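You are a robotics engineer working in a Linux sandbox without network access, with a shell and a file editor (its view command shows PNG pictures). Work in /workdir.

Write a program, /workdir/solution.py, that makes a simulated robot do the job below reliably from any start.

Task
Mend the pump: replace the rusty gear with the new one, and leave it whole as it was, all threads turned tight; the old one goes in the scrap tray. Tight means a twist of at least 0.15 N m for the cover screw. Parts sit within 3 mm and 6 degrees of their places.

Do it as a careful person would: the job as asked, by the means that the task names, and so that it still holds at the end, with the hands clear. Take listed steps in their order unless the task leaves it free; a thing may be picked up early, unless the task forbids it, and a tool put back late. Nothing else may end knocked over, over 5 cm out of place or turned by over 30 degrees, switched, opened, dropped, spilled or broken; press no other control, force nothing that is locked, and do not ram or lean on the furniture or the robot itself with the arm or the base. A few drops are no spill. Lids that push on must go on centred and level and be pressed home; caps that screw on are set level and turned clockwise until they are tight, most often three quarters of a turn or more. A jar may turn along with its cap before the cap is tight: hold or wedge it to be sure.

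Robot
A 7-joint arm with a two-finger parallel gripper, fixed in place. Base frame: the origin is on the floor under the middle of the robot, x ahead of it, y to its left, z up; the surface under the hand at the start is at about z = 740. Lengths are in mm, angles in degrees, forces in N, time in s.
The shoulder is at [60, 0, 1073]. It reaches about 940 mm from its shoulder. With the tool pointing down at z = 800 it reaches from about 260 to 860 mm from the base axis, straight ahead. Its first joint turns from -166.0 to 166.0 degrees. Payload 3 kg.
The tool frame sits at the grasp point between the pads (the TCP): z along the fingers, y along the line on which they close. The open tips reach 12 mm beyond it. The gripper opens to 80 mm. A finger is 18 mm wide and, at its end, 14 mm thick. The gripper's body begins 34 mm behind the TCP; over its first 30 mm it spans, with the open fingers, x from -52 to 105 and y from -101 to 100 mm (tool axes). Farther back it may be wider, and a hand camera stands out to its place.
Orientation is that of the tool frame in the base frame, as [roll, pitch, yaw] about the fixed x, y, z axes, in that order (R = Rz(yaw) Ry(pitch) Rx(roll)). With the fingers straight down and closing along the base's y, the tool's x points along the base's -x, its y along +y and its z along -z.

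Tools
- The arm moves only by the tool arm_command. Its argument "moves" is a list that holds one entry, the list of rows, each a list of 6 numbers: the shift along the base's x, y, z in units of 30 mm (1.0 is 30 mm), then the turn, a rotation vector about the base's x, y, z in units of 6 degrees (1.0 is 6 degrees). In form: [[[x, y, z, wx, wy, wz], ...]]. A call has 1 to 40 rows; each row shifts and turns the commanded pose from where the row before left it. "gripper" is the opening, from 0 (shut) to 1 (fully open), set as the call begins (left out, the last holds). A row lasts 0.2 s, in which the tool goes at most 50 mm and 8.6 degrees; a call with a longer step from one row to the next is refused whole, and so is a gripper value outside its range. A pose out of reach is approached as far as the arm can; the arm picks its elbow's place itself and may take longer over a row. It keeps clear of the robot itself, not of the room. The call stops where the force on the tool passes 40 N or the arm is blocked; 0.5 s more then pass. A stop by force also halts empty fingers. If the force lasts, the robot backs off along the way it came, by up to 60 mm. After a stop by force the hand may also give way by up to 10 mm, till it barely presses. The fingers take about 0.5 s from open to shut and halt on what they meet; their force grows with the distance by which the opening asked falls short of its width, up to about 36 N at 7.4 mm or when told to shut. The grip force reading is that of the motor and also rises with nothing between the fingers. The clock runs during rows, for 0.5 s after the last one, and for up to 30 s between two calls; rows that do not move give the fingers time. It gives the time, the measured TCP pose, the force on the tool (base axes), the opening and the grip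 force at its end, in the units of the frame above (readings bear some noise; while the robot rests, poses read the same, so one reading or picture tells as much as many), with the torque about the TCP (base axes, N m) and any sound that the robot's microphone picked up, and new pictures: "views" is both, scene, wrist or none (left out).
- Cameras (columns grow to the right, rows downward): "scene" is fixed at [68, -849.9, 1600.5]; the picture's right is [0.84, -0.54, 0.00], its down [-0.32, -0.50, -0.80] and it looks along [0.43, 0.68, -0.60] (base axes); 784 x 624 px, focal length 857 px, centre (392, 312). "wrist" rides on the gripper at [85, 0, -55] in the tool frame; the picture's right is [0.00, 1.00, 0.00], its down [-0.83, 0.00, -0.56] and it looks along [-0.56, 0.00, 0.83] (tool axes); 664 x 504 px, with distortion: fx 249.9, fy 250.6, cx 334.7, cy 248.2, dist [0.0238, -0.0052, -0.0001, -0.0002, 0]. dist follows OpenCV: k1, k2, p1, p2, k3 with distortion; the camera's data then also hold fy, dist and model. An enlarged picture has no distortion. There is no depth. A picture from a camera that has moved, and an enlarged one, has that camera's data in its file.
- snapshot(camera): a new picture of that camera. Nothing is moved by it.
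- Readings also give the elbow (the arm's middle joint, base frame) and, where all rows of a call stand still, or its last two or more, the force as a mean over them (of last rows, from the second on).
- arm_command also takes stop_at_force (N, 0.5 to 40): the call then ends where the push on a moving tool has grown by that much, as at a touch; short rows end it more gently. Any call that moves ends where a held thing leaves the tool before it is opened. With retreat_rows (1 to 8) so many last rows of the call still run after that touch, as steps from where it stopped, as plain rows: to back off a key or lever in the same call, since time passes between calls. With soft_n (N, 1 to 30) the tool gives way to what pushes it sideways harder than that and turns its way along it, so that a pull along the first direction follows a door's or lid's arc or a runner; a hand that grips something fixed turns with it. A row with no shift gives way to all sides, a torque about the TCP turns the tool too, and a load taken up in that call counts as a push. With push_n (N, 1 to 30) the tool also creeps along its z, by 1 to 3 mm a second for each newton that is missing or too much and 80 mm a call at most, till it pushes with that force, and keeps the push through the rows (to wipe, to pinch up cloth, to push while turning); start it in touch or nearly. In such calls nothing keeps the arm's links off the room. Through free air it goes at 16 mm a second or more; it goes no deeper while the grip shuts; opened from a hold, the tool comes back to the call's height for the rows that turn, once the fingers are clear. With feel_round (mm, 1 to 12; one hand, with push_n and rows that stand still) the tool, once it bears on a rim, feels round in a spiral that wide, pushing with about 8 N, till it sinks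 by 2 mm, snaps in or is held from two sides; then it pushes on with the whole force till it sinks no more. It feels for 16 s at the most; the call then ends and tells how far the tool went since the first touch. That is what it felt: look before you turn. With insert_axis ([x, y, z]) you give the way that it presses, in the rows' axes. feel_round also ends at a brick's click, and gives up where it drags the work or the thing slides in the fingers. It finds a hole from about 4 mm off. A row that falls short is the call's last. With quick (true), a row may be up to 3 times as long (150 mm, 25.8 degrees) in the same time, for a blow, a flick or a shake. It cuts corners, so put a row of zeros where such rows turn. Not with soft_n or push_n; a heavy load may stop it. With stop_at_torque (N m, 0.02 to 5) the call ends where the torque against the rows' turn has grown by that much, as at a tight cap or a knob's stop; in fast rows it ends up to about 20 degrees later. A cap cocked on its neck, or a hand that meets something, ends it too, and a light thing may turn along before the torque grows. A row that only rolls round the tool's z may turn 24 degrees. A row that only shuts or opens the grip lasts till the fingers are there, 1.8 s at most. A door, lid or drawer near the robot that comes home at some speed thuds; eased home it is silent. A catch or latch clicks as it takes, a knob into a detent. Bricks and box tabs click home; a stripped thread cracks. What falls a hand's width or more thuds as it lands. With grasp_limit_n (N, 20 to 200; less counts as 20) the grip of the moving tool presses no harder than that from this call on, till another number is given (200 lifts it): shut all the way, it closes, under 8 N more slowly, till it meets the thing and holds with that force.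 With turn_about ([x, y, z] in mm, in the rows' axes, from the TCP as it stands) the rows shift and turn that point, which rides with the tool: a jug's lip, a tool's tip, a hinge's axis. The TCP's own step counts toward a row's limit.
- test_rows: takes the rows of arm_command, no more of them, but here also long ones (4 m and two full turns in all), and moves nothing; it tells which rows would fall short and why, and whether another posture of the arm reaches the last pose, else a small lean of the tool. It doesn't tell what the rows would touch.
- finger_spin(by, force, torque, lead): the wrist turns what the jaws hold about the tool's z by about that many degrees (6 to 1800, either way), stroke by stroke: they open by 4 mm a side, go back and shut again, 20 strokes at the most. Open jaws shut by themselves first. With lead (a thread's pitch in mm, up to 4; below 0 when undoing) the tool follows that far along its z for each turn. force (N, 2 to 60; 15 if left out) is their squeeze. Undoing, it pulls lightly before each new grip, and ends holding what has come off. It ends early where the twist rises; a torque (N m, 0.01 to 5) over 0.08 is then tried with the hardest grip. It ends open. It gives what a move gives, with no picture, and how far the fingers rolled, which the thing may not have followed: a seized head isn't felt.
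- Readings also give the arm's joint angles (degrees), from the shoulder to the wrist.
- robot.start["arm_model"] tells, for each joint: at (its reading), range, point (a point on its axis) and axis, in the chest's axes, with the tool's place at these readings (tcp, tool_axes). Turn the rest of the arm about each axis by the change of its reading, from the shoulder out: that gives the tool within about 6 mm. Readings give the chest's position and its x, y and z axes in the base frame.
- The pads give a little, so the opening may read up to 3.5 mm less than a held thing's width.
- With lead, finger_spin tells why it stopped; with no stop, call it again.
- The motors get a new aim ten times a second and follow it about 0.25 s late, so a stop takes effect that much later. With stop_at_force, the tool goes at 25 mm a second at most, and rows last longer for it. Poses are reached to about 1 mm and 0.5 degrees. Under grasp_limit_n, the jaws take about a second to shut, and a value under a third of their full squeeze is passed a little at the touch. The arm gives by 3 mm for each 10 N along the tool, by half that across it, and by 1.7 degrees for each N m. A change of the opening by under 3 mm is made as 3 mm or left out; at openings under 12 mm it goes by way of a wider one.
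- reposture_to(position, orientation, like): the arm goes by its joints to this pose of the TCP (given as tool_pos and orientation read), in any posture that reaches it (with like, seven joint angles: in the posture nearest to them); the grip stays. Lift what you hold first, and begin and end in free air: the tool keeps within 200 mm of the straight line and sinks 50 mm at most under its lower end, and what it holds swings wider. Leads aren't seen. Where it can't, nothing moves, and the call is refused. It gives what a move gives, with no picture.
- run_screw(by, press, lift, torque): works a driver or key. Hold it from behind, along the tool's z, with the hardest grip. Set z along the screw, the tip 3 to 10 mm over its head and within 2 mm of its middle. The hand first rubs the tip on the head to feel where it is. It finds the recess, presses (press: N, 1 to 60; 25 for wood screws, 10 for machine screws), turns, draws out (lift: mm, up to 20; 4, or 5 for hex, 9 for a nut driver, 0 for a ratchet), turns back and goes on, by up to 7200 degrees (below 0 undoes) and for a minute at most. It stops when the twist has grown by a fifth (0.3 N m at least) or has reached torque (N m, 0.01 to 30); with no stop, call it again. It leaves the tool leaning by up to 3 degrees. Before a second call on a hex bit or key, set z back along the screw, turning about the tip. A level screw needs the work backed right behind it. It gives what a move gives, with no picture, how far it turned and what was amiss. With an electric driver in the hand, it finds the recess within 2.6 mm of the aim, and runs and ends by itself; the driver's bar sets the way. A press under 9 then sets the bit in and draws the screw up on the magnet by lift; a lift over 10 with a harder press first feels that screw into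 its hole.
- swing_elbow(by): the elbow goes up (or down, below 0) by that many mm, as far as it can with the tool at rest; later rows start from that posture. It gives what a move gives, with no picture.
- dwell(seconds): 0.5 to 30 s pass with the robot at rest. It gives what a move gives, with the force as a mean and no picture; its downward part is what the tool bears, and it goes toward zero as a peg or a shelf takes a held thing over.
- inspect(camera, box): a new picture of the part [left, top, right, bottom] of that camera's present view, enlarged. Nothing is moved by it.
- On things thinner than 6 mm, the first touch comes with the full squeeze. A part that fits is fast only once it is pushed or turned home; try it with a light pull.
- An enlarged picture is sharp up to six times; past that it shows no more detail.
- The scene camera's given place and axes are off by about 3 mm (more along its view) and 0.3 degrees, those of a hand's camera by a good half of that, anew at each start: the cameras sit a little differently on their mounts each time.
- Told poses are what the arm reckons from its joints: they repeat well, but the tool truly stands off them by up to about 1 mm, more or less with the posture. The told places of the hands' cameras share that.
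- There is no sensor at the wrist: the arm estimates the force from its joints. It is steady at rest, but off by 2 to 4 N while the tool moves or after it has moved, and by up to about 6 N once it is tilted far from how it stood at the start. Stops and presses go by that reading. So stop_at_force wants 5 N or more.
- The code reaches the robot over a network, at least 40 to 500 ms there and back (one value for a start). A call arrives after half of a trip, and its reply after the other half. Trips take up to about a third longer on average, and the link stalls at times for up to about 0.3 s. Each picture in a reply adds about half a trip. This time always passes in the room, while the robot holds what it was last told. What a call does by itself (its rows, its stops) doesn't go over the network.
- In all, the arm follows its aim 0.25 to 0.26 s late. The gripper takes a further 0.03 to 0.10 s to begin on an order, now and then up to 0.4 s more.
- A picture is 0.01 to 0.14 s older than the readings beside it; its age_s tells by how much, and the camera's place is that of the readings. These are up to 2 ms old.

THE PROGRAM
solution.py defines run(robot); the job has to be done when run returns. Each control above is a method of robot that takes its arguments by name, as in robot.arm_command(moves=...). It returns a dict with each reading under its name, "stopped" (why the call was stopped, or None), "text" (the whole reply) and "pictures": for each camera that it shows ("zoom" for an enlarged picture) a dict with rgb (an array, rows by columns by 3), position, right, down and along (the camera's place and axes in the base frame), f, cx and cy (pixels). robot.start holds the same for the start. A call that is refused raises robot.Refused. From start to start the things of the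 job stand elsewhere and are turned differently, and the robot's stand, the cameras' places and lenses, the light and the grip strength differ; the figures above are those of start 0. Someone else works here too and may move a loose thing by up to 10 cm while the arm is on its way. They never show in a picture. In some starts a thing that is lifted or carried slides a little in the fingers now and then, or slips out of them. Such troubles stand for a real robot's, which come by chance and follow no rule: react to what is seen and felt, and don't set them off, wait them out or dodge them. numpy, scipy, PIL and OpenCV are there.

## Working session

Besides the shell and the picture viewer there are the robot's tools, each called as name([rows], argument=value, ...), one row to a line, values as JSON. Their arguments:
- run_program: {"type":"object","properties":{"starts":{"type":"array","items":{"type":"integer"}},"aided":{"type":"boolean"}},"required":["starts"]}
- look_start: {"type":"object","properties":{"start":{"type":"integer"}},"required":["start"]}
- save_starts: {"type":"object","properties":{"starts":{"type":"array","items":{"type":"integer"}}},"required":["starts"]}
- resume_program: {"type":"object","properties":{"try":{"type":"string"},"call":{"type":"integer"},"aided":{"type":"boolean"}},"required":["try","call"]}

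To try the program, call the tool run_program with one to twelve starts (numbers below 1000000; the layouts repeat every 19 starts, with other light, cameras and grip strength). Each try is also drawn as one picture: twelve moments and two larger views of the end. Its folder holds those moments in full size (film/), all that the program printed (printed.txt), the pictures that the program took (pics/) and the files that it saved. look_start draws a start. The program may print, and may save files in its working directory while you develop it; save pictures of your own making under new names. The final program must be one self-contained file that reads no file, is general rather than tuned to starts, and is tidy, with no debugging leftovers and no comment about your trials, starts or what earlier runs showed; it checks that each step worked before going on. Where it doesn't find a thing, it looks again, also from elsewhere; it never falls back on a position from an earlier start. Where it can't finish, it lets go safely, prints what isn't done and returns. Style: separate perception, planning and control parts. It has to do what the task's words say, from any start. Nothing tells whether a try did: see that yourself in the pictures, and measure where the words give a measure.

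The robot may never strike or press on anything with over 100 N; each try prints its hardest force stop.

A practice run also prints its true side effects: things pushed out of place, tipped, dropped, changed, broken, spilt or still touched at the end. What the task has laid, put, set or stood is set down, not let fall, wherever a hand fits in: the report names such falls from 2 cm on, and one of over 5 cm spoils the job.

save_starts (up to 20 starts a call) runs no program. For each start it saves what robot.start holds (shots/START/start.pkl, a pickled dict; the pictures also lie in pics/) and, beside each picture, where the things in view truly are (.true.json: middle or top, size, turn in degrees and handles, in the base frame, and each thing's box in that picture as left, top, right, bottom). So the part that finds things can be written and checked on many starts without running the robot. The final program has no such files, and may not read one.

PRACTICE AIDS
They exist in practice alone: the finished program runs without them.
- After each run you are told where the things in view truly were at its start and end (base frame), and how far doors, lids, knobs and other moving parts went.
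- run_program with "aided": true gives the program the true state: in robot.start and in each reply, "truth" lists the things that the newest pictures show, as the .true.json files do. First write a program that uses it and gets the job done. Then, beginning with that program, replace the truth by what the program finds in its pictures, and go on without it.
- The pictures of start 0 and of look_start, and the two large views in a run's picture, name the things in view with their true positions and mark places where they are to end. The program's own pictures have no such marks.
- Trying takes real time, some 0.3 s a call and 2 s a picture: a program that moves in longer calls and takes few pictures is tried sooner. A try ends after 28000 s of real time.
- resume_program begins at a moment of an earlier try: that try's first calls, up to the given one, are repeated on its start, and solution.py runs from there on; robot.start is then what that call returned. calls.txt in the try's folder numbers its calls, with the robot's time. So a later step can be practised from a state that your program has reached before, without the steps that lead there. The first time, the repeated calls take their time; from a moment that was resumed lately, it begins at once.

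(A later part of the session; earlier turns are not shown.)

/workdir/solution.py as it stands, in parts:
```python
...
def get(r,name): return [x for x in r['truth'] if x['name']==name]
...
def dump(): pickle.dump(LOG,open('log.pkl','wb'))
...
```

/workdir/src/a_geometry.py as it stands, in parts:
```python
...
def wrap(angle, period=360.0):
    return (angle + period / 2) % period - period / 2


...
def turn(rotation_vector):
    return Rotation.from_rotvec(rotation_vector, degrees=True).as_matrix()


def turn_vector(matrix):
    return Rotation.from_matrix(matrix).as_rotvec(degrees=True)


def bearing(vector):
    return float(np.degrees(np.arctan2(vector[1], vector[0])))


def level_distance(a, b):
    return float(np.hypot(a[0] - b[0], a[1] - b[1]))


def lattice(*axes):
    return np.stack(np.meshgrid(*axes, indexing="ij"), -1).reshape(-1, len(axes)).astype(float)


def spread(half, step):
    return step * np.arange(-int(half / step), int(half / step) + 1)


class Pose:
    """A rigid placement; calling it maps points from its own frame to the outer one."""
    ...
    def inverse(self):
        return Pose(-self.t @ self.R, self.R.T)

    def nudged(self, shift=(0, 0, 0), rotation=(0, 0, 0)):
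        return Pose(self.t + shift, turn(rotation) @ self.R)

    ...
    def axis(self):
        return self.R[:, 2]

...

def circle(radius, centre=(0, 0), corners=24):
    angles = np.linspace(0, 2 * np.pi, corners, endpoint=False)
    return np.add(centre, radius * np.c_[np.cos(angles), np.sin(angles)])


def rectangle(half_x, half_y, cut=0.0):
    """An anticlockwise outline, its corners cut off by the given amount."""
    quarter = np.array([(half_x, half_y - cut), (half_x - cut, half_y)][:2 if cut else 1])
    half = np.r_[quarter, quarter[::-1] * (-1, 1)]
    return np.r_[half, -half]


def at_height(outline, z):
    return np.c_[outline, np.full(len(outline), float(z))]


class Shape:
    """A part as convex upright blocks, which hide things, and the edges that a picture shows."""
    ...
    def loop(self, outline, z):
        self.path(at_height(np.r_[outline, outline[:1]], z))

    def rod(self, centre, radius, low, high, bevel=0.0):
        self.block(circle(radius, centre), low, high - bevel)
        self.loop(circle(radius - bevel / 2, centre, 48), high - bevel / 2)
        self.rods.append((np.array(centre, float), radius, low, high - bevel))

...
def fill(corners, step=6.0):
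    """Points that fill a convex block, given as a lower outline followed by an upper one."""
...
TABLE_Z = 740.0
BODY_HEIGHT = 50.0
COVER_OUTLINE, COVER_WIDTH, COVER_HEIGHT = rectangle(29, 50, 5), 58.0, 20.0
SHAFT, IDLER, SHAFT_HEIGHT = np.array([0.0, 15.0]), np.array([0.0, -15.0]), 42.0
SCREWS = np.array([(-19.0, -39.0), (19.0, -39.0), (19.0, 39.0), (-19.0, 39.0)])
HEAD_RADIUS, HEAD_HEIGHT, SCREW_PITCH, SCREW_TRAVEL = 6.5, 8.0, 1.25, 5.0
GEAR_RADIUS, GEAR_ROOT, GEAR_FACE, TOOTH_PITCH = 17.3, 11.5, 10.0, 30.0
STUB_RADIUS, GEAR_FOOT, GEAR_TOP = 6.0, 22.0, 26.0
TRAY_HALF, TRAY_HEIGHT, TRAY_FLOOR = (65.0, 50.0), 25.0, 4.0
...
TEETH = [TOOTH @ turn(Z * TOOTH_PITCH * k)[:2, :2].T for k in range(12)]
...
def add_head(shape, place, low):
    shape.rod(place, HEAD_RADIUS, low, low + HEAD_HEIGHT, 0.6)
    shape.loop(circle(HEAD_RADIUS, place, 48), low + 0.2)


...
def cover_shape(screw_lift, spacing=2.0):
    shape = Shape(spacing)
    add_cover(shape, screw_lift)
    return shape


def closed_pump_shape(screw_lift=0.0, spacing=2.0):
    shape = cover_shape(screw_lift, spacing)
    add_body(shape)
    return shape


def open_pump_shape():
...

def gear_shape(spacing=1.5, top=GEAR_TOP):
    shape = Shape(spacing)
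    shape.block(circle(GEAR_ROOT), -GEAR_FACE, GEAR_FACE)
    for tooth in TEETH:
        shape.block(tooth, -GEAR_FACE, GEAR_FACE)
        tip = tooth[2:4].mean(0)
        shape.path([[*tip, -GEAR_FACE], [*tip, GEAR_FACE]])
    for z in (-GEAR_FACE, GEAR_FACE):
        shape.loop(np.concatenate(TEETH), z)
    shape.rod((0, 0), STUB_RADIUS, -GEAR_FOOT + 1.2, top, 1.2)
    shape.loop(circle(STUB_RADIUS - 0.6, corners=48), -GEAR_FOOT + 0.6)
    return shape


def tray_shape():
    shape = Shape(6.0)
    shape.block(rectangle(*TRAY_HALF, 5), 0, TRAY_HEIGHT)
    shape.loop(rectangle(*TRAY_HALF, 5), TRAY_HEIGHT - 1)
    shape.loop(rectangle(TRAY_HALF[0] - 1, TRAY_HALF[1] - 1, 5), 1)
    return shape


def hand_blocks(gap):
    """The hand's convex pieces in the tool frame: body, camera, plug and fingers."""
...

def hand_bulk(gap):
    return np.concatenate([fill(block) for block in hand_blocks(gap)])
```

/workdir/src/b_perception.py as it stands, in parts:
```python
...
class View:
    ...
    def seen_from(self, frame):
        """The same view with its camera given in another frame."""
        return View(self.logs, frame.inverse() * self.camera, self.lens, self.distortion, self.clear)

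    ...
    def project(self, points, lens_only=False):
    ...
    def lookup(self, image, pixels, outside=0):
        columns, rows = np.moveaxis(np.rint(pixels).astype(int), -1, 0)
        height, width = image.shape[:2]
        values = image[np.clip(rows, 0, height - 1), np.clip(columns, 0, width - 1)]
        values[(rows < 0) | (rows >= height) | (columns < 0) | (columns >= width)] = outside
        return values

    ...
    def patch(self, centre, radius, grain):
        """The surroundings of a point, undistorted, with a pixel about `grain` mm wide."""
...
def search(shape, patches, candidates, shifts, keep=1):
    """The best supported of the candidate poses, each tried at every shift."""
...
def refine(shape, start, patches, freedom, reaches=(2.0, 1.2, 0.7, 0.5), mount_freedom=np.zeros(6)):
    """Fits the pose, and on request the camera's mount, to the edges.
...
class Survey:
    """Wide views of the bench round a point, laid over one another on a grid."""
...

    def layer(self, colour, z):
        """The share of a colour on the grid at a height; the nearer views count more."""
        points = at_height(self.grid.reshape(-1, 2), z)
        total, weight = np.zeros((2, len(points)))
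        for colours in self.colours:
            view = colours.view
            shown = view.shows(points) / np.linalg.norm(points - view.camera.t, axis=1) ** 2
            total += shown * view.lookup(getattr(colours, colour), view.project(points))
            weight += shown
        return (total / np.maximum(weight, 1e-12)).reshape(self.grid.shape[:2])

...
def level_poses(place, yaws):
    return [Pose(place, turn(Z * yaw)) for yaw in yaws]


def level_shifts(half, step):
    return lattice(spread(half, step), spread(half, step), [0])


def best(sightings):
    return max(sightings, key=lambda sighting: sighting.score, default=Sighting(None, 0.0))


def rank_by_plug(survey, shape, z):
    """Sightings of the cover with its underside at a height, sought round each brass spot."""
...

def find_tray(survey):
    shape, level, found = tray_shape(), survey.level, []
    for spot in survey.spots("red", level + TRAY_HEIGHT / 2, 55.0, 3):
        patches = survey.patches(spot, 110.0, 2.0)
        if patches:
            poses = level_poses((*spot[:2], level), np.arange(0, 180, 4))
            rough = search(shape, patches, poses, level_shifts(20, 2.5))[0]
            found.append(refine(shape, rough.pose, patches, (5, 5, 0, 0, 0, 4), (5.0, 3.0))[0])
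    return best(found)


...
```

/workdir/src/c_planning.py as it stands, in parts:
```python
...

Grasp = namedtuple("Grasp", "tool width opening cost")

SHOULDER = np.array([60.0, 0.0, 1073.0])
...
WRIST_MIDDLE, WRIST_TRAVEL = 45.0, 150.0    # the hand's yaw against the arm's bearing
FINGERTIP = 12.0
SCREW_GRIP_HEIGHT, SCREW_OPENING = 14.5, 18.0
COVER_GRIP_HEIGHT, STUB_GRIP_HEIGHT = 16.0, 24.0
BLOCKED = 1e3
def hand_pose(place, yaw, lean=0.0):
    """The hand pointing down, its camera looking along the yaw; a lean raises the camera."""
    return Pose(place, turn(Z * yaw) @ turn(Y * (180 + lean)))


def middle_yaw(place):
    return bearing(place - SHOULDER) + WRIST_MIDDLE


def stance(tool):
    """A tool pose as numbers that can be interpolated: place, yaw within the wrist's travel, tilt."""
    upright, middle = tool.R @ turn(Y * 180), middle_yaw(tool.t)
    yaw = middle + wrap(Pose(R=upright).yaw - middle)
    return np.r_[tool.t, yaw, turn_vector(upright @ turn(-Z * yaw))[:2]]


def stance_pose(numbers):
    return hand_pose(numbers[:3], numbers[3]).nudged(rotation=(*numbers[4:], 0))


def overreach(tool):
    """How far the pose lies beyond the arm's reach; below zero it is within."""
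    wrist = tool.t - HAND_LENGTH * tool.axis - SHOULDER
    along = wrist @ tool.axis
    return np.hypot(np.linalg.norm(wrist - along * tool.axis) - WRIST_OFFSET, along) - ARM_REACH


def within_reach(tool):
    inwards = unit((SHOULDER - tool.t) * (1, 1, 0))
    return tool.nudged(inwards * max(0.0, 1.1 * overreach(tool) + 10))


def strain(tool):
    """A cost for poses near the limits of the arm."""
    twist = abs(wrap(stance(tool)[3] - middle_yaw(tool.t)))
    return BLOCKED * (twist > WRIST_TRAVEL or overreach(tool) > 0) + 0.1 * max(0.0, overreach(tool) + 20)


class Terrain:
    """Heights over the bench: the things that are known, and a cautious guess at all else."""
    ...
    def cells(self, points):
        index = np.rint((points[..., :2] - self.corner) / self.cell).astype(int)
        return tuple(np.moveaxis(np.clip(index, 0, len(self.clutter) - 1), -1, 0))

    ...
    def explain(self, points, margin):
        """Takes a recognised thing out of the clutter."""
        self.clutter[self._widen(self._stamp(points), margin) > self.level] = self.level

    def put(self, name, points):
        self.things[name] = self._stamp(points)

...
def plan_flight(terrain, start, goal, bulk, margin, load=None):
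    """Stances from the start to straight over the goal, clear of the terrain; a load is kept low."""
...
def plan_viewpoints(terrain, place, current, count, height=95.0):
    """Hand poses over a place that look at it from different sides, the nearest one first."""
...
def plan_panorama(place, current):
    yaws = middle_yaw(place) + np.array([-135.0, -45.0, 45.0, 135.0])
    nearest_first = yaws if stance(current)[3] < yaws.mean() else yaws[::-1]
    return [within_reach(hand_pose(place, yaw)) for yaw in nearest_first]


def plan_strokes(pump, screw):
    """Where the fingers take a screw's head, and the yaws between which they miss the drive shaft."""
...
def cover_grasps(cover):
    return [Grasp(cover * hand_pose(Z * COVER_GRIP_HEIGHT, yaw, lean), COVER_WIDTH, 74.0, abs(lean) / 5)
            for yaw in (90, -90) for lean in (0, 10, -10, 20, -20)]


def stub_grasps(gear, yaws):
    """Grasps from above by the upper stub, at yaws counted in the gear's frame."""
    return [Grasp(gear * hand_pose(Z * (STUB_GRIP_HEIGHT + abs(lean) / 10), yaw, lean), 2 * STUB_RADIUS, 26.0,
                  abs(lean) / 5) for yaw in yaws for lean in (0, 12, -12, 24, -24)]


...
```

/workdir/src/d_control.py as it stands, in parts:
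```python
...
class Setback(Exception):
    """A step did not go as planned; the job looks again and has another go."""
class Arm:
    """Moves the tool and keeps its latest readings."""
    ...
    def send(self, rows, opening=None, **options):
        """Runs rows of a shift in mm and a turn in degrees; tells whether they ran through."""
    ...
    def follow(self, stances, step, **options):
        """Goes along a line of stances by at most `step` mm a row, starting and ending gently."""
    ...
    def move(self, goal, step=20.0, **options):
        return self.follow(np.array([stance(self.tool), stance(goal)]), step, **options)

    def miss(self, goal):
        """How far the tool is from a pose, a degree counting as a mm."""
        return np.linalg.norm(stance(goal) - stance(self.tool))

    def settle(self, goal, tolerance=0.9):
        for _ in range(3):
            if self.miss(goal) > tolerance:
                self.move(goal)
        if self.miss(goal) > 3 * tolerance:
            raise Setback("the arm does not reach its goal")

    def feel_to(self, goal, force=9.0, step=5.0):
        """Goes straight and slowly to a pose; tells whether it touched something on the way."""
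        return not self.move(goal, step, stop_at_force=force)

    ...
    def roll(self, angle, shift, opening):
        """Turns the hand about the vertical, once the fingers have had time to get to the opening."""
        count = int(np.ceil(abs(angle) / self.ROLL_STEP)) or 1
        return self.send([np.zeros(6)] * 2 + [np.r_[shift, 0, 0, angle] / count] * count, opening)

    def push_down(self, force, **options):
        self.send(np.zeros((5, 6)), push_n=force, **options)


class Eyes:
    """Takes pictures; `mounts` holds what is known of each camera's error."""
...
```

```bash
cd /workdir; python - <<'E'
p='/workdir/src/a_geometry.py'; s=open(p).read()
s=s.replace('''def tray_shape():''','''def crown_shape():
    """What shows of a gear that stands in the pump."""
    shape = Shape(1.5)
    shape.loop(np.concatenate(TEETH), GEAR_FACE)
    shape.rod((0, 0), STUB_RADIUS, GEAR_FACE, GEAR_TOP, 1.2)
    return shape


def head_shape():
    shape = Shape(1.0)
    add_head(shape, (0, 0), 0.0)
    return shape


def tray_shape():''')
s=s.replace('''def hand_bulk(gap):
    return np.concatenate([fill(block) for block in hand_blocks(gap)])
''','''def hand_bulk(gap):
    return np.concatenate([fill(block, 8.0) for block in hand_blocks(gap)])


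PUMP, COVER, TRAY, OLD_GEAR, NEW_GEAR = "pump", "cover", "scrap tray", "rusty gear", "new gear"
GEAR, ROUGH_GEAR, CROWN, HEAD, TRAY_SHAPE = gear_shape(), gear_shape(3.0), crown_shape(), head_shape(), tray_shape()
BULKS = {PUMP: open_pump_shape().bulk(),
         COVER: np.r_[cover_shape(SCREW_TRAVEL).bulk(), at_height(SCREWS, -SCREW_TRAVEL)],
         TRAY: np.concatenate([fill(np.r_[at_height(wall, 0), at_height(wall, TRAY_HEIGHT)], 4.0)
                               for wall in np.stack([rectangle(*TRAY_HALF), np.roll(rectangle(*TRAY_HALF), 1, 0)], 1)]),
         OLD_GEAR: GEAR.bulk(), NEW_GEAR: GEAR.bulk()}
''')
s=s.replace('''def circle(radius''','''def levelled(pose, pivot):
    """The pose swung about a pivot until it stands level."""
    upright = turn(Z * pose.yaw)
    return Pose(pivot + upright @ pose.R.T @ (pose.t - pivot), upright)


def circle(radius''',1)
s=s.replace("def gear_shape(spacing=1.5, top=GEAR_TOP):","def gear_shape(spacing=1.5):").replace("-GEAR_FOOT + 1.2, top, 1.2)","-GEAR_FOOT + 1.2, GEAR_TOP, 1.2)")
open(p,'w').write(s)

p='/workdir/src/b_perception.py'; s=open(p).read()
i=s.index('def find_tray(survey)')
s=s[:i]+'''def fit_pump(views, guess):
    """The closed pump and the error of the wrist camera's mount, from close views all round."""
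    shape = closed_pump_shape()
    rough = [view.patch(guess(Z * COVER_HEIGHT), 90.0, 0.7) for view in views]
    start = search(shape, rough, [guess], level_shifts(15, 1.0))[0].pose
    fine = [view.patch(start(Z * COVER_HEIGHT), 75.0, 0.25) for view in views]
    return refine(shape, start, fine, (5, 5, 0.1, 0.5, 0.5, 3), (5, 3, 2, 1.2, 0.7, 0.5, 0.5), (1.5,) * 3 + (0.15,) * 3)


def fit_cover(views, guess):
    """The cover near a guess, from close views."""
    rough = [view.patch(guess(Z * COVER_HEIGHT), 90.0, 0.7) for view in views]
    shifts = lattice(spread(9, 1.5), spread(9, 1.5), spread(6, 2.0))
    found = []
    for shape in (cover_shape(0.0), cover_shape(SCREW_TRAVEL)):
        start = search(shape, rough, [guess.nudged(rotation=Z * yaw) for yaw in spread(9, 3.0)], shifts)[0].pose
        fine = [view.patch(start(Z * COVER_HEIGHT), 70.0, 0.3) for view in views]
        found.append(refine(shape, start, fine, (3, 3, 3, 5, 5, 5), (4, 2.5, 1.5, 1.0, 0.6))[0])
    return best(found)


def fit_heads(views, cover):
    """Each screw head in the cover's frame; the height of its origin is that of its underside."""
    shifts = lattice(spread(1.5, 0.5), spread(1.5, 0.5), np.arange(-1, 9, 0.5))
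    heads = []
    for place in at_height(SCREWS, COVER_HEIGHT):
        patches = [view.seen_from(cover).patch(place + Z * 6, 20.0, 0.25) for view in views]
        start = search(HEAD, patches, [Pose(place)], shifts)[0].pose
        heads.append(refine(HEAD, start, patches, (1, 1, 1, 0, 0, 0), (0.8, 0.5))[0])
    return heads


def find_tray(survey):
    level, found = survey.level, []
    for spot in survey.spots("red", level + TRAY_HEIGHT / 2, 60.0, 4):
        patches = survey.patches(spot, 120.0, 2.0)
        if patches:
            poses = level_poses((*spot[:2], level), np.arange(0, 180, 4))
            rough = search(TRAY_SHAPE, patches, poses, level_shifts(30, 2.5))[0]
            tray = refine(TRAY_SHAPE, rough.pose, patches, (5, 5, 0, 0, 0, 4), (5.0, 3.0))[0]
            floor = tray.pose(at_height(rectangle(40, 30, 15), TRAY_HEIGHT / 2))
            found.append(tray._replace(score=tray.score * survey.share("red", floor).mean()))
    return best(found)


RESTING_TILTS = (0.0, 46.0, 90.0, 126.0, 180.0)


def rested(gear, level):
    """The gear raised or lowered until it touches a level."""
    ends = [at_height(circle(STUB_RADIUS - 1), z) for z in (-GEAR_FOOT, GEAR_TOP)]
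    return gear.nudged(Z * (level - gear(np.concatenate(GEAR.corners + ends))[:, 2].min()))


def gear_guesses(place, level, tilts):
    poses = []
    for tilt in tilts:
        count = int(round(24 * np.sin(np.radians(tilt))))
        for heading in np.arange(count) * 360 / count if count else np.arange(4) * TOOTH_PITCH / 4:
            poses.append(rested(Pose(place, turn(Z * heading) @ turn(Y * tilt) @ turn(Z * TOOTH_PITCH / 2)), level))
    return poses


def fit_gear(views, place, level, tilts=RESTING_TILTS, rise=0.0):
    """The gear near a place, from close views; it may lie up to `rise` above the level."""
    rough = [view.patch(place, 70.0, 0.7) for view in views]
    shifts = lattice(spread(15, 1.5), spread(15, 1.5), np.arange(0, rise + 1, 2.0))
    guesses = search(ROUGH_GEAR, rough, gear_guesses(place, level, tilts), shifts, keep=5)
    fine = [view.patch(guesses[0].pose.t, 50.0, 0.3) for view in views]

    def polish(pose):
        return refine(GEAR, pose, fine, (3, 3, 2, 8, 8, 8), (2.0, 1.5, 1.0, 0.6))[0]

    found = best(polish(guess.pose) for guess in guesses)
    return best([found, polish(found.pose * Pose(R=turn(X * 180)))])  # its two ends are nearly alike


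def fit_idler(views, pump):
    """A gear that stands in the pump's idler pocket, sunk all the way or not."""
    seat = pump * Pose((*IDLER, -GEAR_FACE))
    patches = [view.patch(seat(Z * 20), 45.0, 0.3) for view in views]
    poses = [seat * Pose(R=turn(Z * phase)) for phase in np.arange(0, TOOTH_PITCH, 3.0)]
    start = search(CROWN, patches, poses, lattice(spread(3, 1.0), spread(3, 1.0), np.arange(-1, 25, 1.0)))[0].pose
    return refine(CROWN, start, patches, (2, 2, 2, 4, 4, 4), (1.5, 1.0, 0.6))[0]


def is_rusty(views, gear):
    samples = np.concatenate([view.lookup(view.logs, view.project(gear(spread_points))) for view in views
                              for spread_points in [lattice(*[spread(6, 2.0)] * 3)]])
    return np.median(samples[:, 0] - samples[:, 1]) > 0.3


def fit_held(view, shape, grip):
    """Where a thing sits in the fingers, which let it slide and tip only in the plane of their pads."""
    patches = [view.patch(grip(shape.points.mean(0)), 1.2 * np.ptp(shape.points, axis=0).max(), 0.35)]
    poses = [Pose(R=turn(Y * angle)) * grip for angle in spread(24, 3.0)]
    starts = search(shape, patches, poses, lattice(spread(6, 1.0), [0], spread(10, 1.0)), keep=3)
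    return best(refine(shape, pose, patches, (2, 0.5, 2, 0.5, 4, 2), (2.0, 1.2, 0.7, 0.5))[0]
                for pose in [grip] + [start.pose for start in starts])
'''
s=s.replace('''    def layer(self, colour, z):
        """The share of a colour on the grid at a height; the nearer views count more."""
        points = at_height(self.grid.reshape(-1, 2), z)
        total, weight''','''    def layer(self, colour, z):
        return self.share(colour, at_height(self.grid.reshape(-1, 2), z)).reshape(self.grid.shape[:2])

    def share(self, colour, points):
        """The share of a colour at each point; the nearer views count more."""
        total, weight''')
s=s.replace("return (total / np.maximum(weight, 1e-12)).reshape(self.grid.shape[:2])","return total / np.maximum(weight, 1e-12)")
open(p,'w').write(s)

p='/workdir/src/c_planning.py'; s=open(p).read()
i=s.index('def stub_grasps')
s=s[:i]+'''def stub_grasps(gear):
    """Grasps by the upper stub; on a gear that leans, the fingers close level."""
    frame = Pose(gear.t, turn(Z * bearing(gear.axis)) @ turn(Y * gear.tilt))
    yaws = range(0, 360, 15) if gear.tilt < 15 else (0, 180)
    return [Grasp(frame * hand_pose(Z * (STUB_GRIP_HEIGHT + abs(lean) / 10), yaw, lean), 2 * STUB_RADIUS, 26.0,
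                  abs(lean) / 5) for yaw in yaws for lean in (0, 12, -12, 22, -22)]


def teeth_grasps(gear, leans):
    """Grasps across the teeth, the fingers closing level and square to the gear's axis."""
    yaws = (0, 180) if 15 < gear.tilt < 165 else range(0, 360, 30)
    return [Grasp(hand_pose(gear.t + Z * rise, bearing(gear.axis) + yaw, lean), 2 * GEAR_RADIUS, opening,
                  1 + rise / 4 + (50 - opening) / 10)
            for yaw in yaws for lean in leans for rise, opening in ((2, 50.0), (6, 42.0))]


def rough_grasps(gear):
    """Grasps from any side, good enough to move a gear that lies in a tight spot."""
    grasps = []
    for yaw in range(0, 360, 15):
        tool = hand_pose(gear.t + Z * 3, bearing(gear.axis) + yaw)
        local = (tool.inverse() * gear)(BULKS[NEW_GEAR])
        across = local[(np.abs(local[:, 0]) < 9) & (local[:, 2] < FINGERTIP), 1]
        tool = tool.nudged(tool.R[:, 1] * (across.max() + across.min()) / 2)
        grasps.append(Grasp(tool, np.ptp(across), np.ptp(across) + 12, 8 + abs(wrap(yaw, 90)) / 10))
    return grasps


def righting_grasps(gear):
    """Grasps, each with the attitude of the hand that rolls a toppled gear one rest nearer to upright."""
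    target = max([tilt for tilt in RESTING_TILTS if tilt < gear.tilt - 20], default=0.0)
    pairs = []
    for angle in (gear.tilt - target, target - gear.tilt):
        for grasp in teeth_grasps(gear, [-angle / 2]):
            after = grasp.tool * Pose(R=turn(Y * angle))
            if abs((after * grasp.tool.inverse() * gear).tilt - target) < 10:
                pairs.append((grasp, after))
    return pairs


def rate_grasps(terrain, name, grasps):
    crowding = terrain.crowding(name)
    return [grasp.cost + strain(grasp.tool) + crowding(grasp.tool(hand_bulk(grasp.opening))) for grasp in grasps]


def choose_grasp(terrain, name, grasps):
    return grasps[int(np.argmin(rate_grasps(terrain, name, grasps)))]


def free_places(terrain, near):
    """Places on the bench round a point, each with a cost for being far from it or near the edge."""
    places = level_shifts(204, 12.0) + near
    inland = terrain.inland[terrain.cells(places)]
    costs = np.linalg.norm((places - near)[:, :2], axis=1) / 100 + np.maximum(0, 100 - inland) / 15
    return places[inland > 50], costs[inland > 50]


def choose_landing(terrain, load, attitude, places, costs, turns):
    """The place and the turn about the vertical at which a load and the hand round it have most room."""
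    crowding, options = terrain.crowding(load.name), []
    hand = load.grip.inverse()(hand_bulk(load.gap + RELEASE_TRAVEL))
    for angle in turns:
        R = turn(Z * angle) @ attitude
        totals = costs + sum(crowding(places[:, None] + bulk @ R.T) for bulk in (hand, BULKS[load.name][::3]))
        for index in np.argsort(totals)[:60]:
            pose = Pose(places[index], R)
            options.append((totals[index] + abs(wrap(angle)) / 360 + strain(pose * load.grip.inverse()), pose))
    return min(options, key=lambda option: option[0])[1]
'''
s=s.replace('Grasp = namedtuple("Grasp", "tool width opening cost")','Grasp = namedtuple("Grasp", "tool width opening cost")\nLoad = namedtuple("Load", "name grip gap")    # the grip is the thing\'s pose in the tool frame')
s=s.replace("FINGERTIP = 12.0","MOST_LEAN, FINGERTIP, RELEASE_TRAVEL = 32.0, 12.0, 14.0")
s=s.replace('''    twist = abs(wrap(stance(tool)[3] - middle_yaw(tool.t)))
    return BLOCKED * (twist > WRIST_TRAVEL or overreach(tool) > 0) + 0.1 * max(0.0, overreach(tool) + 20)''','''    twist, beyond = abs(stance(tool)[3] - middle_yaw(tool.t)), overreach(tool)
    barred = twist > WRIST_TRAVEL or beyond > 0 or tool.tilt < 180 - MOST_LEAN
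    return BLOCKED * barred + max(0.0, beyond + 20) / 5 + max(0.0, twist - 110) / 20''')
open(p,'w').write(s)

p='/workdir/src/d_control.py'; s=open(p).read()
s=s.replace('''    def push_down(self, force, **options):
        self.send(np.zeros((5, 6)), push_n=force, **options)
''','''    def push_down(self, force, rows=5, **options):
        self.send(np.zeros((rows, 6)), push_n=force, insert_axis=[0, 0, -1], **options)
''')
s+='''

class Hand:
    """Takes, carries and puts things, and keeps track of where they are."""

    FREE_MARGIN, LOAD_MARGIN = 12.0, 8.0

    def __init__(self, arm, eyes):
        self.arm, self.eyes = arm, eyes
        self.terrain, self.load, self.places = None, None, {}

    def note(self, name, pose):
        self.places[name] = pose
        self.terrain.put(name, pose(BULKS[name]))

    def check_load(self):
        if self.load and self.arm.gap < self.load.gap - 4:
            name, pose, self.load = self.load.name, self.arm.tool * self.load.grip, None
            self.note(name, pose)
            raise Setback(f"the {name} slipped out of the fingers")

    def fly(self, goal, opening=None):
        """Goes over the terrain to a pose, or to as near above it as is safe."""
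        arm, load = self.arm, self.load
        bulk = hand_bulk(arm.gap if opening is None else opening)
        if load:
            bulk = np.r_[bulk, load.grip(BULKS[load.name])]
        path = plan_flight(self.terrain, arm.tool, goal, bulk, self.LOAD_MARGIN if load else self.FREE_MARGIN,
                           load and load.name)
        arrived = arm.follow(path, 18.0 if load else 30.0, opening=opening)
        self.check_load()
        if not arrived or arm.miss(stance_pose(path[-1])) > 8:
            raise Setback("the arm was held up on its way")

    def lower(self, goal):
        touched = self.arm.feel_to(goal)
        self.check_load()
        if touched and self.arm.miss(goal) > 3:
            raise Setback("something is in the way")
        self.arm.settle(goal)

    def lift(self, height):
        """Raises the load; tells whether it came freely."""
        stuck = self.arm.feel_to(self.arm.tool.nudged(Z * height), force=16.0)
        self.check_load()
        return not stuck

    def take(self, name, grasp, shape):
        """Closes on a thing, after a last look that it is still there."""
        arm, pose = self.arm, self.places[name]
        self.fly(grasp.tool.nudged(Z * 45), grasp.opening)
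        radius = np.abs(shape.points).max() + 20
        patches = [self.eyes.close(pose.t, radius).patch(pose.t, radius, 0.4)]
        if search(shape, patches, [pose], level_shifts(2, 0.5))[0].score < 0.15:
            raise Setback(f"the {name} is no longer where it was")
        arm.settle(Pose((*grasp.tool.t[:2], arm.tool.t[2]), grasp.tool.R))
        self.lower(grasp.tool)
        arm.grip(0.0)
        if abs(arm.gap - grasp.width + 1) > 5:
            raise Setback(f"the fingers missed the {name}")
        grip = arm.tool.inverse() * pose
        self.load = Load(name, grip.nudged(-Y * (grasp.tool.inverse() * pose).t[1] * 0), arm.gap)

    def regard_load(self):
        """Looks how the load sits in the fingers."""
        load, tool = self.load, self.arm.tool
        shape = cover_shape(0.0) if load.name == COVER else GEAR
        view = self.eyes.close(tool(load.grip.t), np.abs(shape.points).max() + 25).seen_from(tool)
        seen = fit_held(view, shape, load.grip)
        if seen.score > 0.2:
            self.load = load._replace(grip=seen.pose)

    def tool_for(self, pose):
        return pose * self.load.grip.inverse()

    def bring(self, pose, height):
        """Holds the load straight over a pose, by at least that height."""
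        self.fly(self.tool_for(pose).nudged(Z * height))
        self.regard_load()
        self.fly(self.tool_for(pose).nudged(Z * height))

    def set_down(self, pose):
        self.bring(pose, 10.0)
        for depth in (8.0, 25.0):
            touched = self.arm.feel_to(self.tool_for(pose).nudged(-Z * depth), force=6.0, step=3.0)
            self.check_load()
            if touched:
                break
        self.release()

    def park(self, attitude=None):
        """Sets the load down on a free spot of the bench nearby."""
        load, level = self.load, self.terrain.level
        pose = Pose(self.arm.tool(load.grip.t), (self.arm.tool.R if attitude is None else attitude) @ load.grip.R)
        pose = Pose((*pose.t[:2], level), turn(Z * pose.yaw)) if load.name == COVER else rested(pose, level)
        self.set_down(choose_landing(self.terrain, load, pose.R, *free_places(self.terrain, pose.t), range(0, 360, 45)))

    def insert(self, seat, travel):
        """Feels the load into its seat from just above where it begins to engage."""
        arm = self.arm
        for _ in range(3):
            self.bring(seat, travel)
            self.lower(self.tool_for(seat).nudged(Z * travel))
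            for _ in range(3):
                arm.push_down(8.0, feel_round=3)
                self.check_load()
                left = arm.tool.t[2] - self.tool_for(seat).t[2]
                if left < 2.0:
                    return self.release()
            if not self.lift(travel + 8 - left):
                return self.release()
        raise Setback(f"the {self.load.name} does not go into its place")

    def release(self):
        """Opens the fingers a little and draws them up."""
        arm, load, self.load = self.arm, self.load, None
        if load:
            self.note(load.name, arm.tool * load.grip)
        arm.grip(max(arm.gap + RELEASE_TRAVEL, SCREW_OPENING))
        arm.move(within_reach(arm.tool.nudged(Z * 40)) if overreach(arm.tool) > 10 else arm.tool.nudged(Z * 40), step=12.0)
'''
open(p,'w').write(s)
E
cat > src/e_job.py <<'E'


# ======================================================================================
# The job
# ======================================================================================

class Scout:
    """Finds things: first where they were last, then in wider and wider looks round."""

    PUMP_SEEN, COVER_SEEN, GEAR_SEEN, TRAY_SEEN = 0.45, 0.45, 0.27, 0.35

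    def __init__(self, hand):
        self.hand, self.arm, self.eyes = hand, hand.arm, hand.eyes
        self.pump, self.level = None, TABLE_Z

    def spot_pump(self):
        """The pump's rough pose, from the fixed camera or else from the hand's, held high."""
        shape = closed_pump_shape(spacing=3.0)
        for direction in (None, 0.0, 45.0, 90.0, -45.0):
            views = [self.eyes.wide("scene")]
            if direction is not None:
                self.arm.move(hand_pose(SHOULDER + turn(Z * direction) @ (480, 0, -20), direction), 30.0)
                views = [self.eyes.wide("scene"), self.eyes.wide()]
            seen = best(rank_by_plug(Survey(views, SHOULDER, 900, TABLE_Z), shape, TABLE_Z + BODY_HEIGHT))
            if seen.score > self.PUMP_SEEN:
                return seen.pose
        raise Setback("the pump is not to be seen")

    def circle_pump(self, pump, height):
        """Wide and close views from all round, the hand turning at a height over the pump."""
        wide, close = [], []
        for tool in plan_panorama(pump(Z * height), self.arm.tool):
            over = Pose((*tool.t[:2], max(self.arm.tool.t[2], tool.t[2])), tool.R)
            self.arm.follow(np.array([stance(self.arm.tool), stance(over), stance(tool)]), 30.0)
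            wide.append(self.eyes.wide())
            close.append(self.eyes.close(pump(Z * 10), 62.0))
        return wide, close

    def touch_cover(self, pump):
        """The pump at the height at which the shut fingertips meet its cover."""
        place = pump((0, -24, COVER_HEIGHT + FINGERTIP))
        tool = min((hand_pose(place, pump.yaw + yaw) for yaw in (0, 180)), key=strain)
        self.arm.move(tool.nudged(Z * 50), opening=0.0)
        self.arm.feel_to(tool.nudged(Z * 6))
        self.arm.push_down(8.0, rows=15)
        error = self.arm.tool.t[2] - place[2] - 0.3
        self.arm.move(tool.nudged(Z * 50))
        self.arm.grip(Arm.FULL_OPENING)
        return pump.nudged(Z * error)

    def take_stock(self):
        """Measures the pump and the cameras' errors, and maps the bench."""
        rough = self.spot_pump()
        scene = self.eyes.wide("scene")
        wide, close = self.circle_pump(rough, 110.0)
        seen, _ = fit_pump(close, rough)
        if seen.score < self.PUMP_SEEN:
            raise Setback("the pump is not where it seemed to be")
        pump = self.touch_cover(levelled(seen.pose, self.arm.tool.t))
        seen, mount = fit_pump(close + self.circle_pump(pump, 72.0)[1], pump)
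        self.pump = levelled(seen.pose, self.arm.tool.t)
        self.level = self.pump.t[2] - BODY_HEIGHT
        self.eyes.mounts = {"wrist": mount, "scene": Pose((self.pump.t - rough.t) @ scene.camera.R)}
        for view, camera in zip(wide + [scene], ["wrist"] * len(wide) + ["scene"]):
            view.camera = view.camera * self.eyes.mounts[camera]

        survey = Survey(wide + [scene], self.pump.t, 460, self.level)
        terrain = self.hand.terrain = Terrain(survey)
        terrain.explain(self.pump(BULKS[PUMP]), 28.0)
        for name in (PUMP, COVER):
            self.hand.note(name, self.pump)
        self.hand.note(OLD_GEAR, self.idler_seat())
        terrain.explain(self.find_tray(survey)(TRAY_SHAPE.bulk()), 16.0)
        terrain.explain(self.find_gear(NEW_GEAR, survey)(BULKS[NEW_GEAR]), 12.0)
        return True

    def idler_seat(self, phase=0.0):
        return self.pump * Pose((*IDLER, -GEAR_FACE), turn(Z * phase))

    def look_closely(self, place, radius, height=95.0):
        views = []
        for tool in plan_viewpoints(self.hand.terrain, place, self.arm.tool, 3, height):
            self.hand.fly(tool, Arm.FULL_OPENING)
            views.append(self.eyes.close(place, radius))
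        return views

    def surveys(self, name, first=None):
        """Ever further looks round for a thing."""
        if first:
            yield first
        last = [self.hand.places[name].t] if name in self.hand.places else []
        for place in last + list(self.pump([(0, 0, 0), (0, -220, 0), (0, 200, 0)])):
            views = []
            for tool in plan_panorama(np.r_[place[:2], self.level + 170], self.arm.tool):
                self.hand.fly(tool, None if self.hand.load else Arm.FULL_OPENING)
                views.append(self.eyes.wide())
            yield Survey(views + [self.eyes.wide("scene")], place, 420, self.level)

    def find_tray(self, first):
        for survey in self.surveys(TRAY, first):
            seen = find_tray(survey)
            if seen.score > self.TRAY_SEEN:
                self.hand.note(TRAY, seen.pose)
                return seen.pose
        raise Setback("the scrap tray is not to be seen")

    def glance(self):
        return Survey([self.eyes.wide(), self.eyes.wide("scene")], self.arm.tool.t, 300, self.level)

    def cover_leads(self):
        yield self.hand.places[COVER]
        shape = cover_shape(SCREW_TRAVEL, 3.0)
        for survey in self.surveys(COVER):
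            found = [seen for z in (self.level, self.level + 25, self.pump.t[2]) for seen in rank_by_plug(survey, shape, z)]
            yield from (seen.pose for seen in sorted(found, key=lambda seen: -seen.score)[:2] if seen.score > 0.2)

    def find_cover(self):
        """The cover's pose and the views that show it."""
        for guess in self.cover_leads():
            views = self.look_closely(guess(Z * COVER_HEIGHT), 72.0, 75.0)
            seen = fit_cover(views, guess)
            if seen.score > self.COVER_SEEN:
                self.hand.note(COVER, seen.pose)
                return seen.pose, views
        raise Setback("the cover is not to be seen")

    def gear_leads(self, name, first):
        if name in self.hand.places:
            yield self.hand.places[name].t
        others = [pose.t for other, pose in self.hand.places.items() if other in (OLD_GEAR, NEW_GEAR, COVER) and other != name]
        for survey in self.surveys(name, first):
            spots = survey.spots("rust" if name == OLD_GEAR else "steel", self.level + 22, 18.0, 8)
            yield from [spot for spot in spots if all(level_distance(spot, other) > 35 for other in others)][:3]

    def find_gear(self, name, first=None):
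        for place in self.gear_leads(name, first):
            on_pump = np.all(np.abs(self.pump.inverse()(place)[:2]) < (35, 55))
            level = self.pump.t[2] if on_pump else self.level
            place = np.r_[place[:2], level + (5 if on_pump else 22)]
            views = self.look_closely(place, 50.0, 80.0 if on_pump else 95.0)
            found = [fit_idler(views, self.pump)] if on_pump else [fit_gear(views, place, level, rise=4.0)]
            seen = best(seen for seen in found if is_rusty(views, seen.pose) == (name == OLD_GEAR))
            if seen.score > self.GEAR_SEEN:
                self.hand.note(name, seen.pose)
                return seen.pose
        raise Setback(f"the {name} is not to be seen")


class Job:
    """The steps of the repair. Each looks first, and returns True once it sees that its work is done."""

    ROUNDS = 12
    CROSSWISE = (0, 2, 1, 3)
    FREE_TURN = 360.0 * SCREW_TRAVEL / SCREW_PITCH

    def __init__(self, robot):
        self.arm = Arm(robot)
        self.hand = Hand(self.arm, Eyes(robot, self.arm))
        self.scout = Scout(self.hand)
        self.undone, self.tight, self.mesh = [0.0] * len(SCREWS), set(), TOOTH_PITCH / 2

    def run(self):
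        steps = [("finding the pump, the tray and the new gear", self.scout.take_stock),
                 ("taking the cover off", self.take_cover_off),
                 ("putting the rusty gear in the scrap tray", self.scrap_old_gear),
                 ("fitting the new gear", self.fit_new_gear),
                 ("putting the cover on", self.put_cover_on),
                 ("tightening the screws", self.tighten_screws)]
        while steps and self.attend(steps[0][1]):
            steps.pop(0)
        self.arm.move(within_reach(Pose((*self.arm.tool.t[:2], self.scout.level + 260), self.arm.tool.R)))
        print("Not done: " + "; ".join(name for name, _ in steps) if steps else "The pump is mended.")

    def attend(self, step):
        for _ in range(self.ROUNDS):
            try:
                if step():
                    return True
            except Setback as setback:
                print(f"Setback: {setback}.")
                self.let_go()
        return False

    def let_go(self):
        try:
            if self.hand.load:
                self.hand.park()
                return
        except Setback as setback:
            print(f"Setback: {setback}.")
        self.hand.release()

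    def seated(self, pose, seat):
        return np.linalg.norm(pose.t - seat.t) < 2.5 and pose.tilt < 4

    def turn_screw(self, screw, sense, enough):
        """Turns a screw stroke by stroke, anticlockwise for a sense of 1, until `enough(angle)` holds."""
        arm = self.arm
        place, *yaws = plan_strokes(self.scout.pump, screw)
        start, angle = hand_pose(place, yaws[::sense][0]), sense * (yaws[1] - yaws[0])
        self.hand.fly(start.nudged(Z * 25), SCREW_OPENING)
        self.hand.lower(start)
        for stroke in itertools.count(1):
            arm.roll(angle, Z * SCREW_PITCH * angle / 360, 0.0)
            if abs(arm.gap - 2 * HEAD_RADIUS) > 3.5:
                raise Setback("the fingers missed a screw's head")
            if enough(stroke * abs(angle)):
                break
            arm.roll(stance(start)[3] - stance(arm.tool)[3], Z * (place[2] - arm.tool.t[2]), SCREW_OPENING)
            arm.settle(start)
        arm.grip(SCREW_OPENING)
        arm.move(arm.tool.nudged(Z * 25), step=12.0)

    def undo_screw(self, screw):
        """Turns a screw until a light pull lifts it; it stays in its hole in the cover."""
        before = self.undone[screw]

        def is_free(angle):
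            self.undone[screw] = before + angle
            if self.undone[screw] < self.FREE_TURN:
                return False
            if angle > 2 * self.FREE_TURN:
                raise Setback("a screw does not come undone")
            low = self.arm.tool
            self.arm.move(low.nudged(Z * 5), step=2.5)
            rise = self.arm.tool.t[2] - low.t[2]
            self.arm.move(low.nudged(Z * (rise > 3.5)), step=2.5)
            return rise > 3.5

        self.turn_screw(screw, 1, is_free)

    def take_cover_off(self):
        hand, pump = self.hand, self.scout.pump
        cover, _ = self.scout.find_cover()
        if cover.t[2] < self.scout.level + 15:
            return True
        if self.seated(cover, pump):
            for screw in self.CROSSWISE:
                self.undo_screw(screw)
        hand.take(COVER, choose_grasp(hand.terrain, COVER, cover_grasps(cover)), cover_shape(SCREW_TRAVEL))
        gripped = self.arm.tool
        if hand.lift(pump.t[2] + SHAFT_HEIGHT + SCREW_TRAVEL + 5 - cover.t[2]):
            hand.park()
        else:
            print("A screw still holds the cover.")
            self.arm.feel_to(gripped)
            hand.release()
        return False

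    def take_gear(self, name, grasps):
        """Takes a gear and lifts it clear of what it stands in or on."""
        hand, gear = self.hand, self.hand.places[name]
        in_pump = level_distance(gear.t, self.scout.idler_seat().t) < 15
        hand.take(name, choose_grasp(hand.terrain, name, grasps), CROWN if in_pump else GEAR)
        if not hand.lift(max(8.0, self.scout.pump.t[2] + GEAR_FOOT + 4 - gear.t[2]) if in_pump else 8.0):
            hand.release()
            raise Setback(f"the {name} is stuck")

    def scrap_old_gear(self):
        hand, scout = self.hand, self.scout
        gear = scout.find_gear(OLD_GEAR)
        if self.seated(gear, scout.idler_seat()):
            self.mesh = gear.yaw - scout.pump.yaw
            self.take_gear(OLD_GEAR, stub_grasps(gear))
        else:
            local = scout.find_tray(scout.glance()).inverse()(gear.t)
            if np.all(np.abs(local[:2]) < np.subtract(TRAY_HALF, 12)) and local[2] < TRAY_FLOOR + GEAR_TOP + 5:
                return True
            self.take_gear(OLD_GEAR, stub_grasps(gear) + teeth_grasps(gear, (0, 15, -15)) + rough_grasps(gear))
        for _ in range(3):
            tray = hand.places[TRAY]
            pose = rested(Pose(tray.t, self.arm.tool.R @ hand.load.grip.R), scout.level + TRAY_FLOOR)
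            pose = choose_landing(hand.terrain, hand.load, pose.R, pose.t[None], np.zeros(1), range(0, 360, 30))
            hand.fly(hand.tool_for(pose).nudged(Z * TRAY_HEIGHT))
            if level_distance(scout.find_tray(scout.glance()).t, tray.t) < 12:
                hand.set_down(pose)
                return False
        raise Setback("the scrap tray does not stay in its place")

    def fit_new_gear(self):
        hand, scout = self.hand, self.scout
        gear, seat = scout.find_gear(NEW_GEAR), scout.idler_seat(self.mesh)
        if self.seated(gear, seat):
            return True
        options = [(grasp, None) for grasp in stub_grasps(gear)]
        if gear.tilt > 60:
            options += righting_grasps(gear)
        options += [(grasp, grasp.tool) for grasp in rough_grasps(gear)]
        grasp, after = options[np.argmin(rate_grasps(hand.terrain, NEW_GEAR, [grasp for grasp, _ in options]))]
        self.take_gear(NEW_GEAR, [grasp])
        if after:
            hand.park(after.R)
        else:
            turns = np.arange(0, 360, TOOTH_PITCH)
            hand.insert(choose_landing(hand.terrain, hand.load, seat.R, seat.t[None], np.zeros(1), turns), 2 * GEAR_FACE + 2)
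        return False

    def put_cover_on(self):
        hand, pump = self.hand, self.scout.pump
        cover, _ = self.scout.find_cover()
        if self.seated(cover, pump) and abs(wrap(cover.yaw - pump.yaw)) < 4:
            return True
        grasps = [grasp._replace(cost=grasp.cost + strain(pump * cover.inverse() * grasp.tool)) for grasp in cover_grasps(cover)]
        hand.take(COVER, choose_grasp(hand.terrain, COVER, grasps), cover_shape(SCREW_TRAVEL))
        on_pump = level_distance(cover.t, pump.t) < 30
        if hand.lift(max(8.0, pump.t[2] + SHAFT_HEIGHT + 4 - cover.t[2]) if on_pump else 12.0):
            hand.insert(pump, SHAFT_HEIGHT + 2)
        else:
            hand.release()
        return False

    def tighten_screws(self):
        """Runs each screw down, then turns on until the fingers slip round its head."""
        cover, views = self.scout.find_cover()
        lifts = [head.pose.t[2] - COVER_HEIGHT for head in fit_heads(views, cover)]
        self.tight &= {screw for screw, lift in enumerate(lifts) if lift < 0.8}
        if len(self.tight) == len(SCREWS):
            return True
        for screw in self.CROSSWISE:
            if screw not in self.tight:
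                down = lifts[screw] < 0.8
                needed = 500.0 if down else 360.0 * lifts[screw] / SCREW_PITCH
                self.turn_screw(screw, -1, lambda angle: angle >= needed)
                self.tight |= {screw} if down else set()
        return False


def run(robot):
    Job(robot).run()
E
cat > devhooks.py <<'E'


# ---- development hooks (never in the final file) ----
import pickle as _pk, time as _tm, traceback as _tb, builtins as _bi
np.set_printoptions(precision=1, suppress=True, linewidth=200)
_LOG, _REC, _ST = [], [], {"t": 0, "n": 0, "truth": {}, "pump": None}


def _log(*a):
    _LOG.append(f"[{_ST['n']} {_ST['t']:.0f}s] " + " ".join(str(x) for x in a))


def print(*a):
    _log("PRINT", *a)
    _bi.print(f"[{_ST['n']}]", *a)


def _p(pose):
    if pose is None:
        return "None"
    f = _ST["pump"].inverse() if _ST["pump"] else Pose()
    q = f * pose
    return f"P{q.t} yaw {q.yaw:.1f} tilt {pose.tilt:.1f}"


def _tr(name):
    x = _ST["truth"].get({"cover": "pump cover", "scrap tray": "pump scrap"}.get(name, name))
    if not x:
        return ""
    f = _ST["pump"].inverse() if _ST["pump"] else Pose()
    return f" | true@{x['n']} P{f(x.get('centre', x.get('top')))} yaw {x['yaw']} tilt {x.get('tilt')}"


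class _Robot:
    def __init__(s, robot):
        s.r, s.Refused, s.start = robot, robot.Refused, robot.start
        s.keep("start", {}, robot.start, True)

    def keep(s, name, kw, r, full=False):
        q = dict(r)
        q["pictures"] = {c: {k: v for k, v in p.items() if k != "rgb" or full} for c, p in (r.get("pictures") or {}).items()}
        _REC.append((name, kw, q))
        _ST["t"] = r.get("time_s", _ST["t"])
        for x in r.get("truth") or []:
            _ST["truth"][x["name"]] = dict(x, n=_ST["n"])

    def __getattr__(s, name):
        def call(**kw):
            r = getattr(s.r, name)(**kw)
            _ST["n"] += 1
            s.keep(name, kw, r)
            if r.get("stopped"):
                _log("  stop:", r["stopped"][:110], "F", r.get("ft_force"), "gap", r.get("finger_gap"))
            return r
        return call


def _wrap(owner, name, say):
    f = owner[name] if isinstance(owner, dict) else getattr(owner, name)

    def g(*a, **k):
        t = _tm.process_time()
        try:
            r = f(*a, **k)
        except Setback as e:
            _log(name, "-> Setback", e)
            raise
        s = say(r, *a, **k)
        if s is not None:
            _log(name, s, f"({_tm.process_time() - t:.0f}c)" if _tm.process_time() - t > 3 else "")
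        return r
    owner.__setitem__(name, g) if isinstance(owner, dict) else setattr(owner, name, g)


def _s(r):
    return f"{r.score:.2f} {_p(r.pose)}"


def _pumpsay(r, *a):
    _ST["pump"] = Pose(r[0].pose.t, turn(Z * r[0].pose.yaw))
    return f"{r[0].score:.2f} {r[0].pose.t} yaw {r[0].pose.yaw:.2f} tilt {r[0].pose.tilt:.2f} mount {r[1].t} {turn_vector(r[1].R) * 10}"


def _stock(r, s):
    _ST["pump"] = s.pump
    return f"{s.pump.t} {s.pump.yaw:.1f}" + _tr("cover")


_G = globals()
_wrap(_G, "fit_pump", _pumpsay)
for _n in ("fit_cover", "fit_gear", "fit_idler", "find_tray"):
    _wrap(_G, _n, lambda r, *a, **k: _s(r))
_wrap(_G, "fit_heads", lambda r, *a: " ".join(f"{h.pose.t[2] - 20:.1f}/{h.score:.2f}" for h in r))
_wrap(_G, "fit_held", lambda r, v, sh, g: f"{r.score:.2f} moved {r.pose.t - g.t} turned {turn_vector(r.pose.R @ g.R.T)}")
_wrap(_G, "choose_landing", lambda r, t, load, *a: f"{load.name} {_p(r)}")
_wrap(Scout, "take_stock", _stock)
_wrap(Scout, "find_gear", lambda r, s, name, *a: name + _tr(name))
_wrap(Scout, "find_cover", lambda r, s: _tr("cover"))
_wrap(Hand, "take", lambda r, s, name, g, *a: f"{name} {_p(Pose(g.tool.t, g.tool.R @ turn(Y * 180)))} width {g.width:.0f} gap {s.arm.gap} miss {s.arm.tool.t - g.tool.t}")
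_wrap(Hand, "lift", lambda r, s, h: f"{r} z {s.arm.tool.t[2]:.1f}")
_wrap(Arm, "push_down", lambda r, s, *a, **k: _p(Pose(s.tool.t, s.tool.R @ turn(Y * 180))))
_wrap(Job, "turn_screw", lambda r, s, screw, sense, e: f"{screw} {sense} undone {s.undone[screw]:.0f}")
for _n in ("take_cover_off", "scrap_old_gear", "fit_new_gear", "put_cover_on", "tighten_screws"):
    _wrap(Job, _n, lambda r, s: f"==== {r}")
_run = run


def run(robot):
    try:
        (_DEV_RUN if "_DEV_RUN" in _G else _run)(_Robot(robot))
    except Exception:
        _log(_tb.format_exc())
        _bi.print(_tb.format_exc()[-600:])
    finally:
        open("log.txt", "w").write("\n".join(_LOG) + "\n")
        _pk.dump(_REC, open("rec.pkl", "wb"))
E
cat > mk.sh <<'E'
#!/bin/bash
# ./mk.sh [final | extra.py]
cd /workdir
if [ "$1" = final ]; then cat src/*.py > solution.py; else cat src/*.py devhooks.py $1 > solution.py; fi
python -c "import solution" && wc -l solution.py
E
chmod +x mk.sh; ./mk.sh; sed -n '/^def run/,$p' runs/015_start19/solution.py | head -30
```

```text
1566 solution.py
def run(robot):
    a=Arm(robot)
    th=0
    C=np.array([607.8,50.4,0])
    P=lambda x,y,z: C+rotz(th).apply([x,y,z])
    a.yaw=th+90+wrap(a.yaw-th-90)
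    def scr(r,c):
        s=min(get(r,'cover screw'),key=lambda x:np.linalg.norm(np.array(x['centre'])-c)); return s['yaw']
    a.move(P(0,0,950))
    r=a.move(P(-50,360,920),th+90,gripper=0.5,views='wrist')
    r=a.move(P(-50,360,855)); a.grip(0)
    r=a.move(P(-50,360,960),step=20)
    for sx,sy in [(-19,-39),(19,-39)]:
        c=P(sx,sy,801)
        r=a.move(P(sx,sy,960),th+90,views='wrist'); y0=scr(r,c)
        r=a.move(P(sx,sy,932))
        r=a.take(robot.run_screw(by=-60,press=10,lift=0)); show('run',r)
        for rep in range(2):
            out=[]
            for k in range(70):
                r=a.roll(-(5 if wrap(scr(r,c)-y0)>20 else 1.5)); out.append((wrap(scr(r,c)-y0),r['wrist_torque'][2]))
                if out[-1][0]<-35: break
            print('KEY',out)
            r=a.roll(75,rate=8)
        a.move(a.pos+[0,0,30],lean=a.lean)
```

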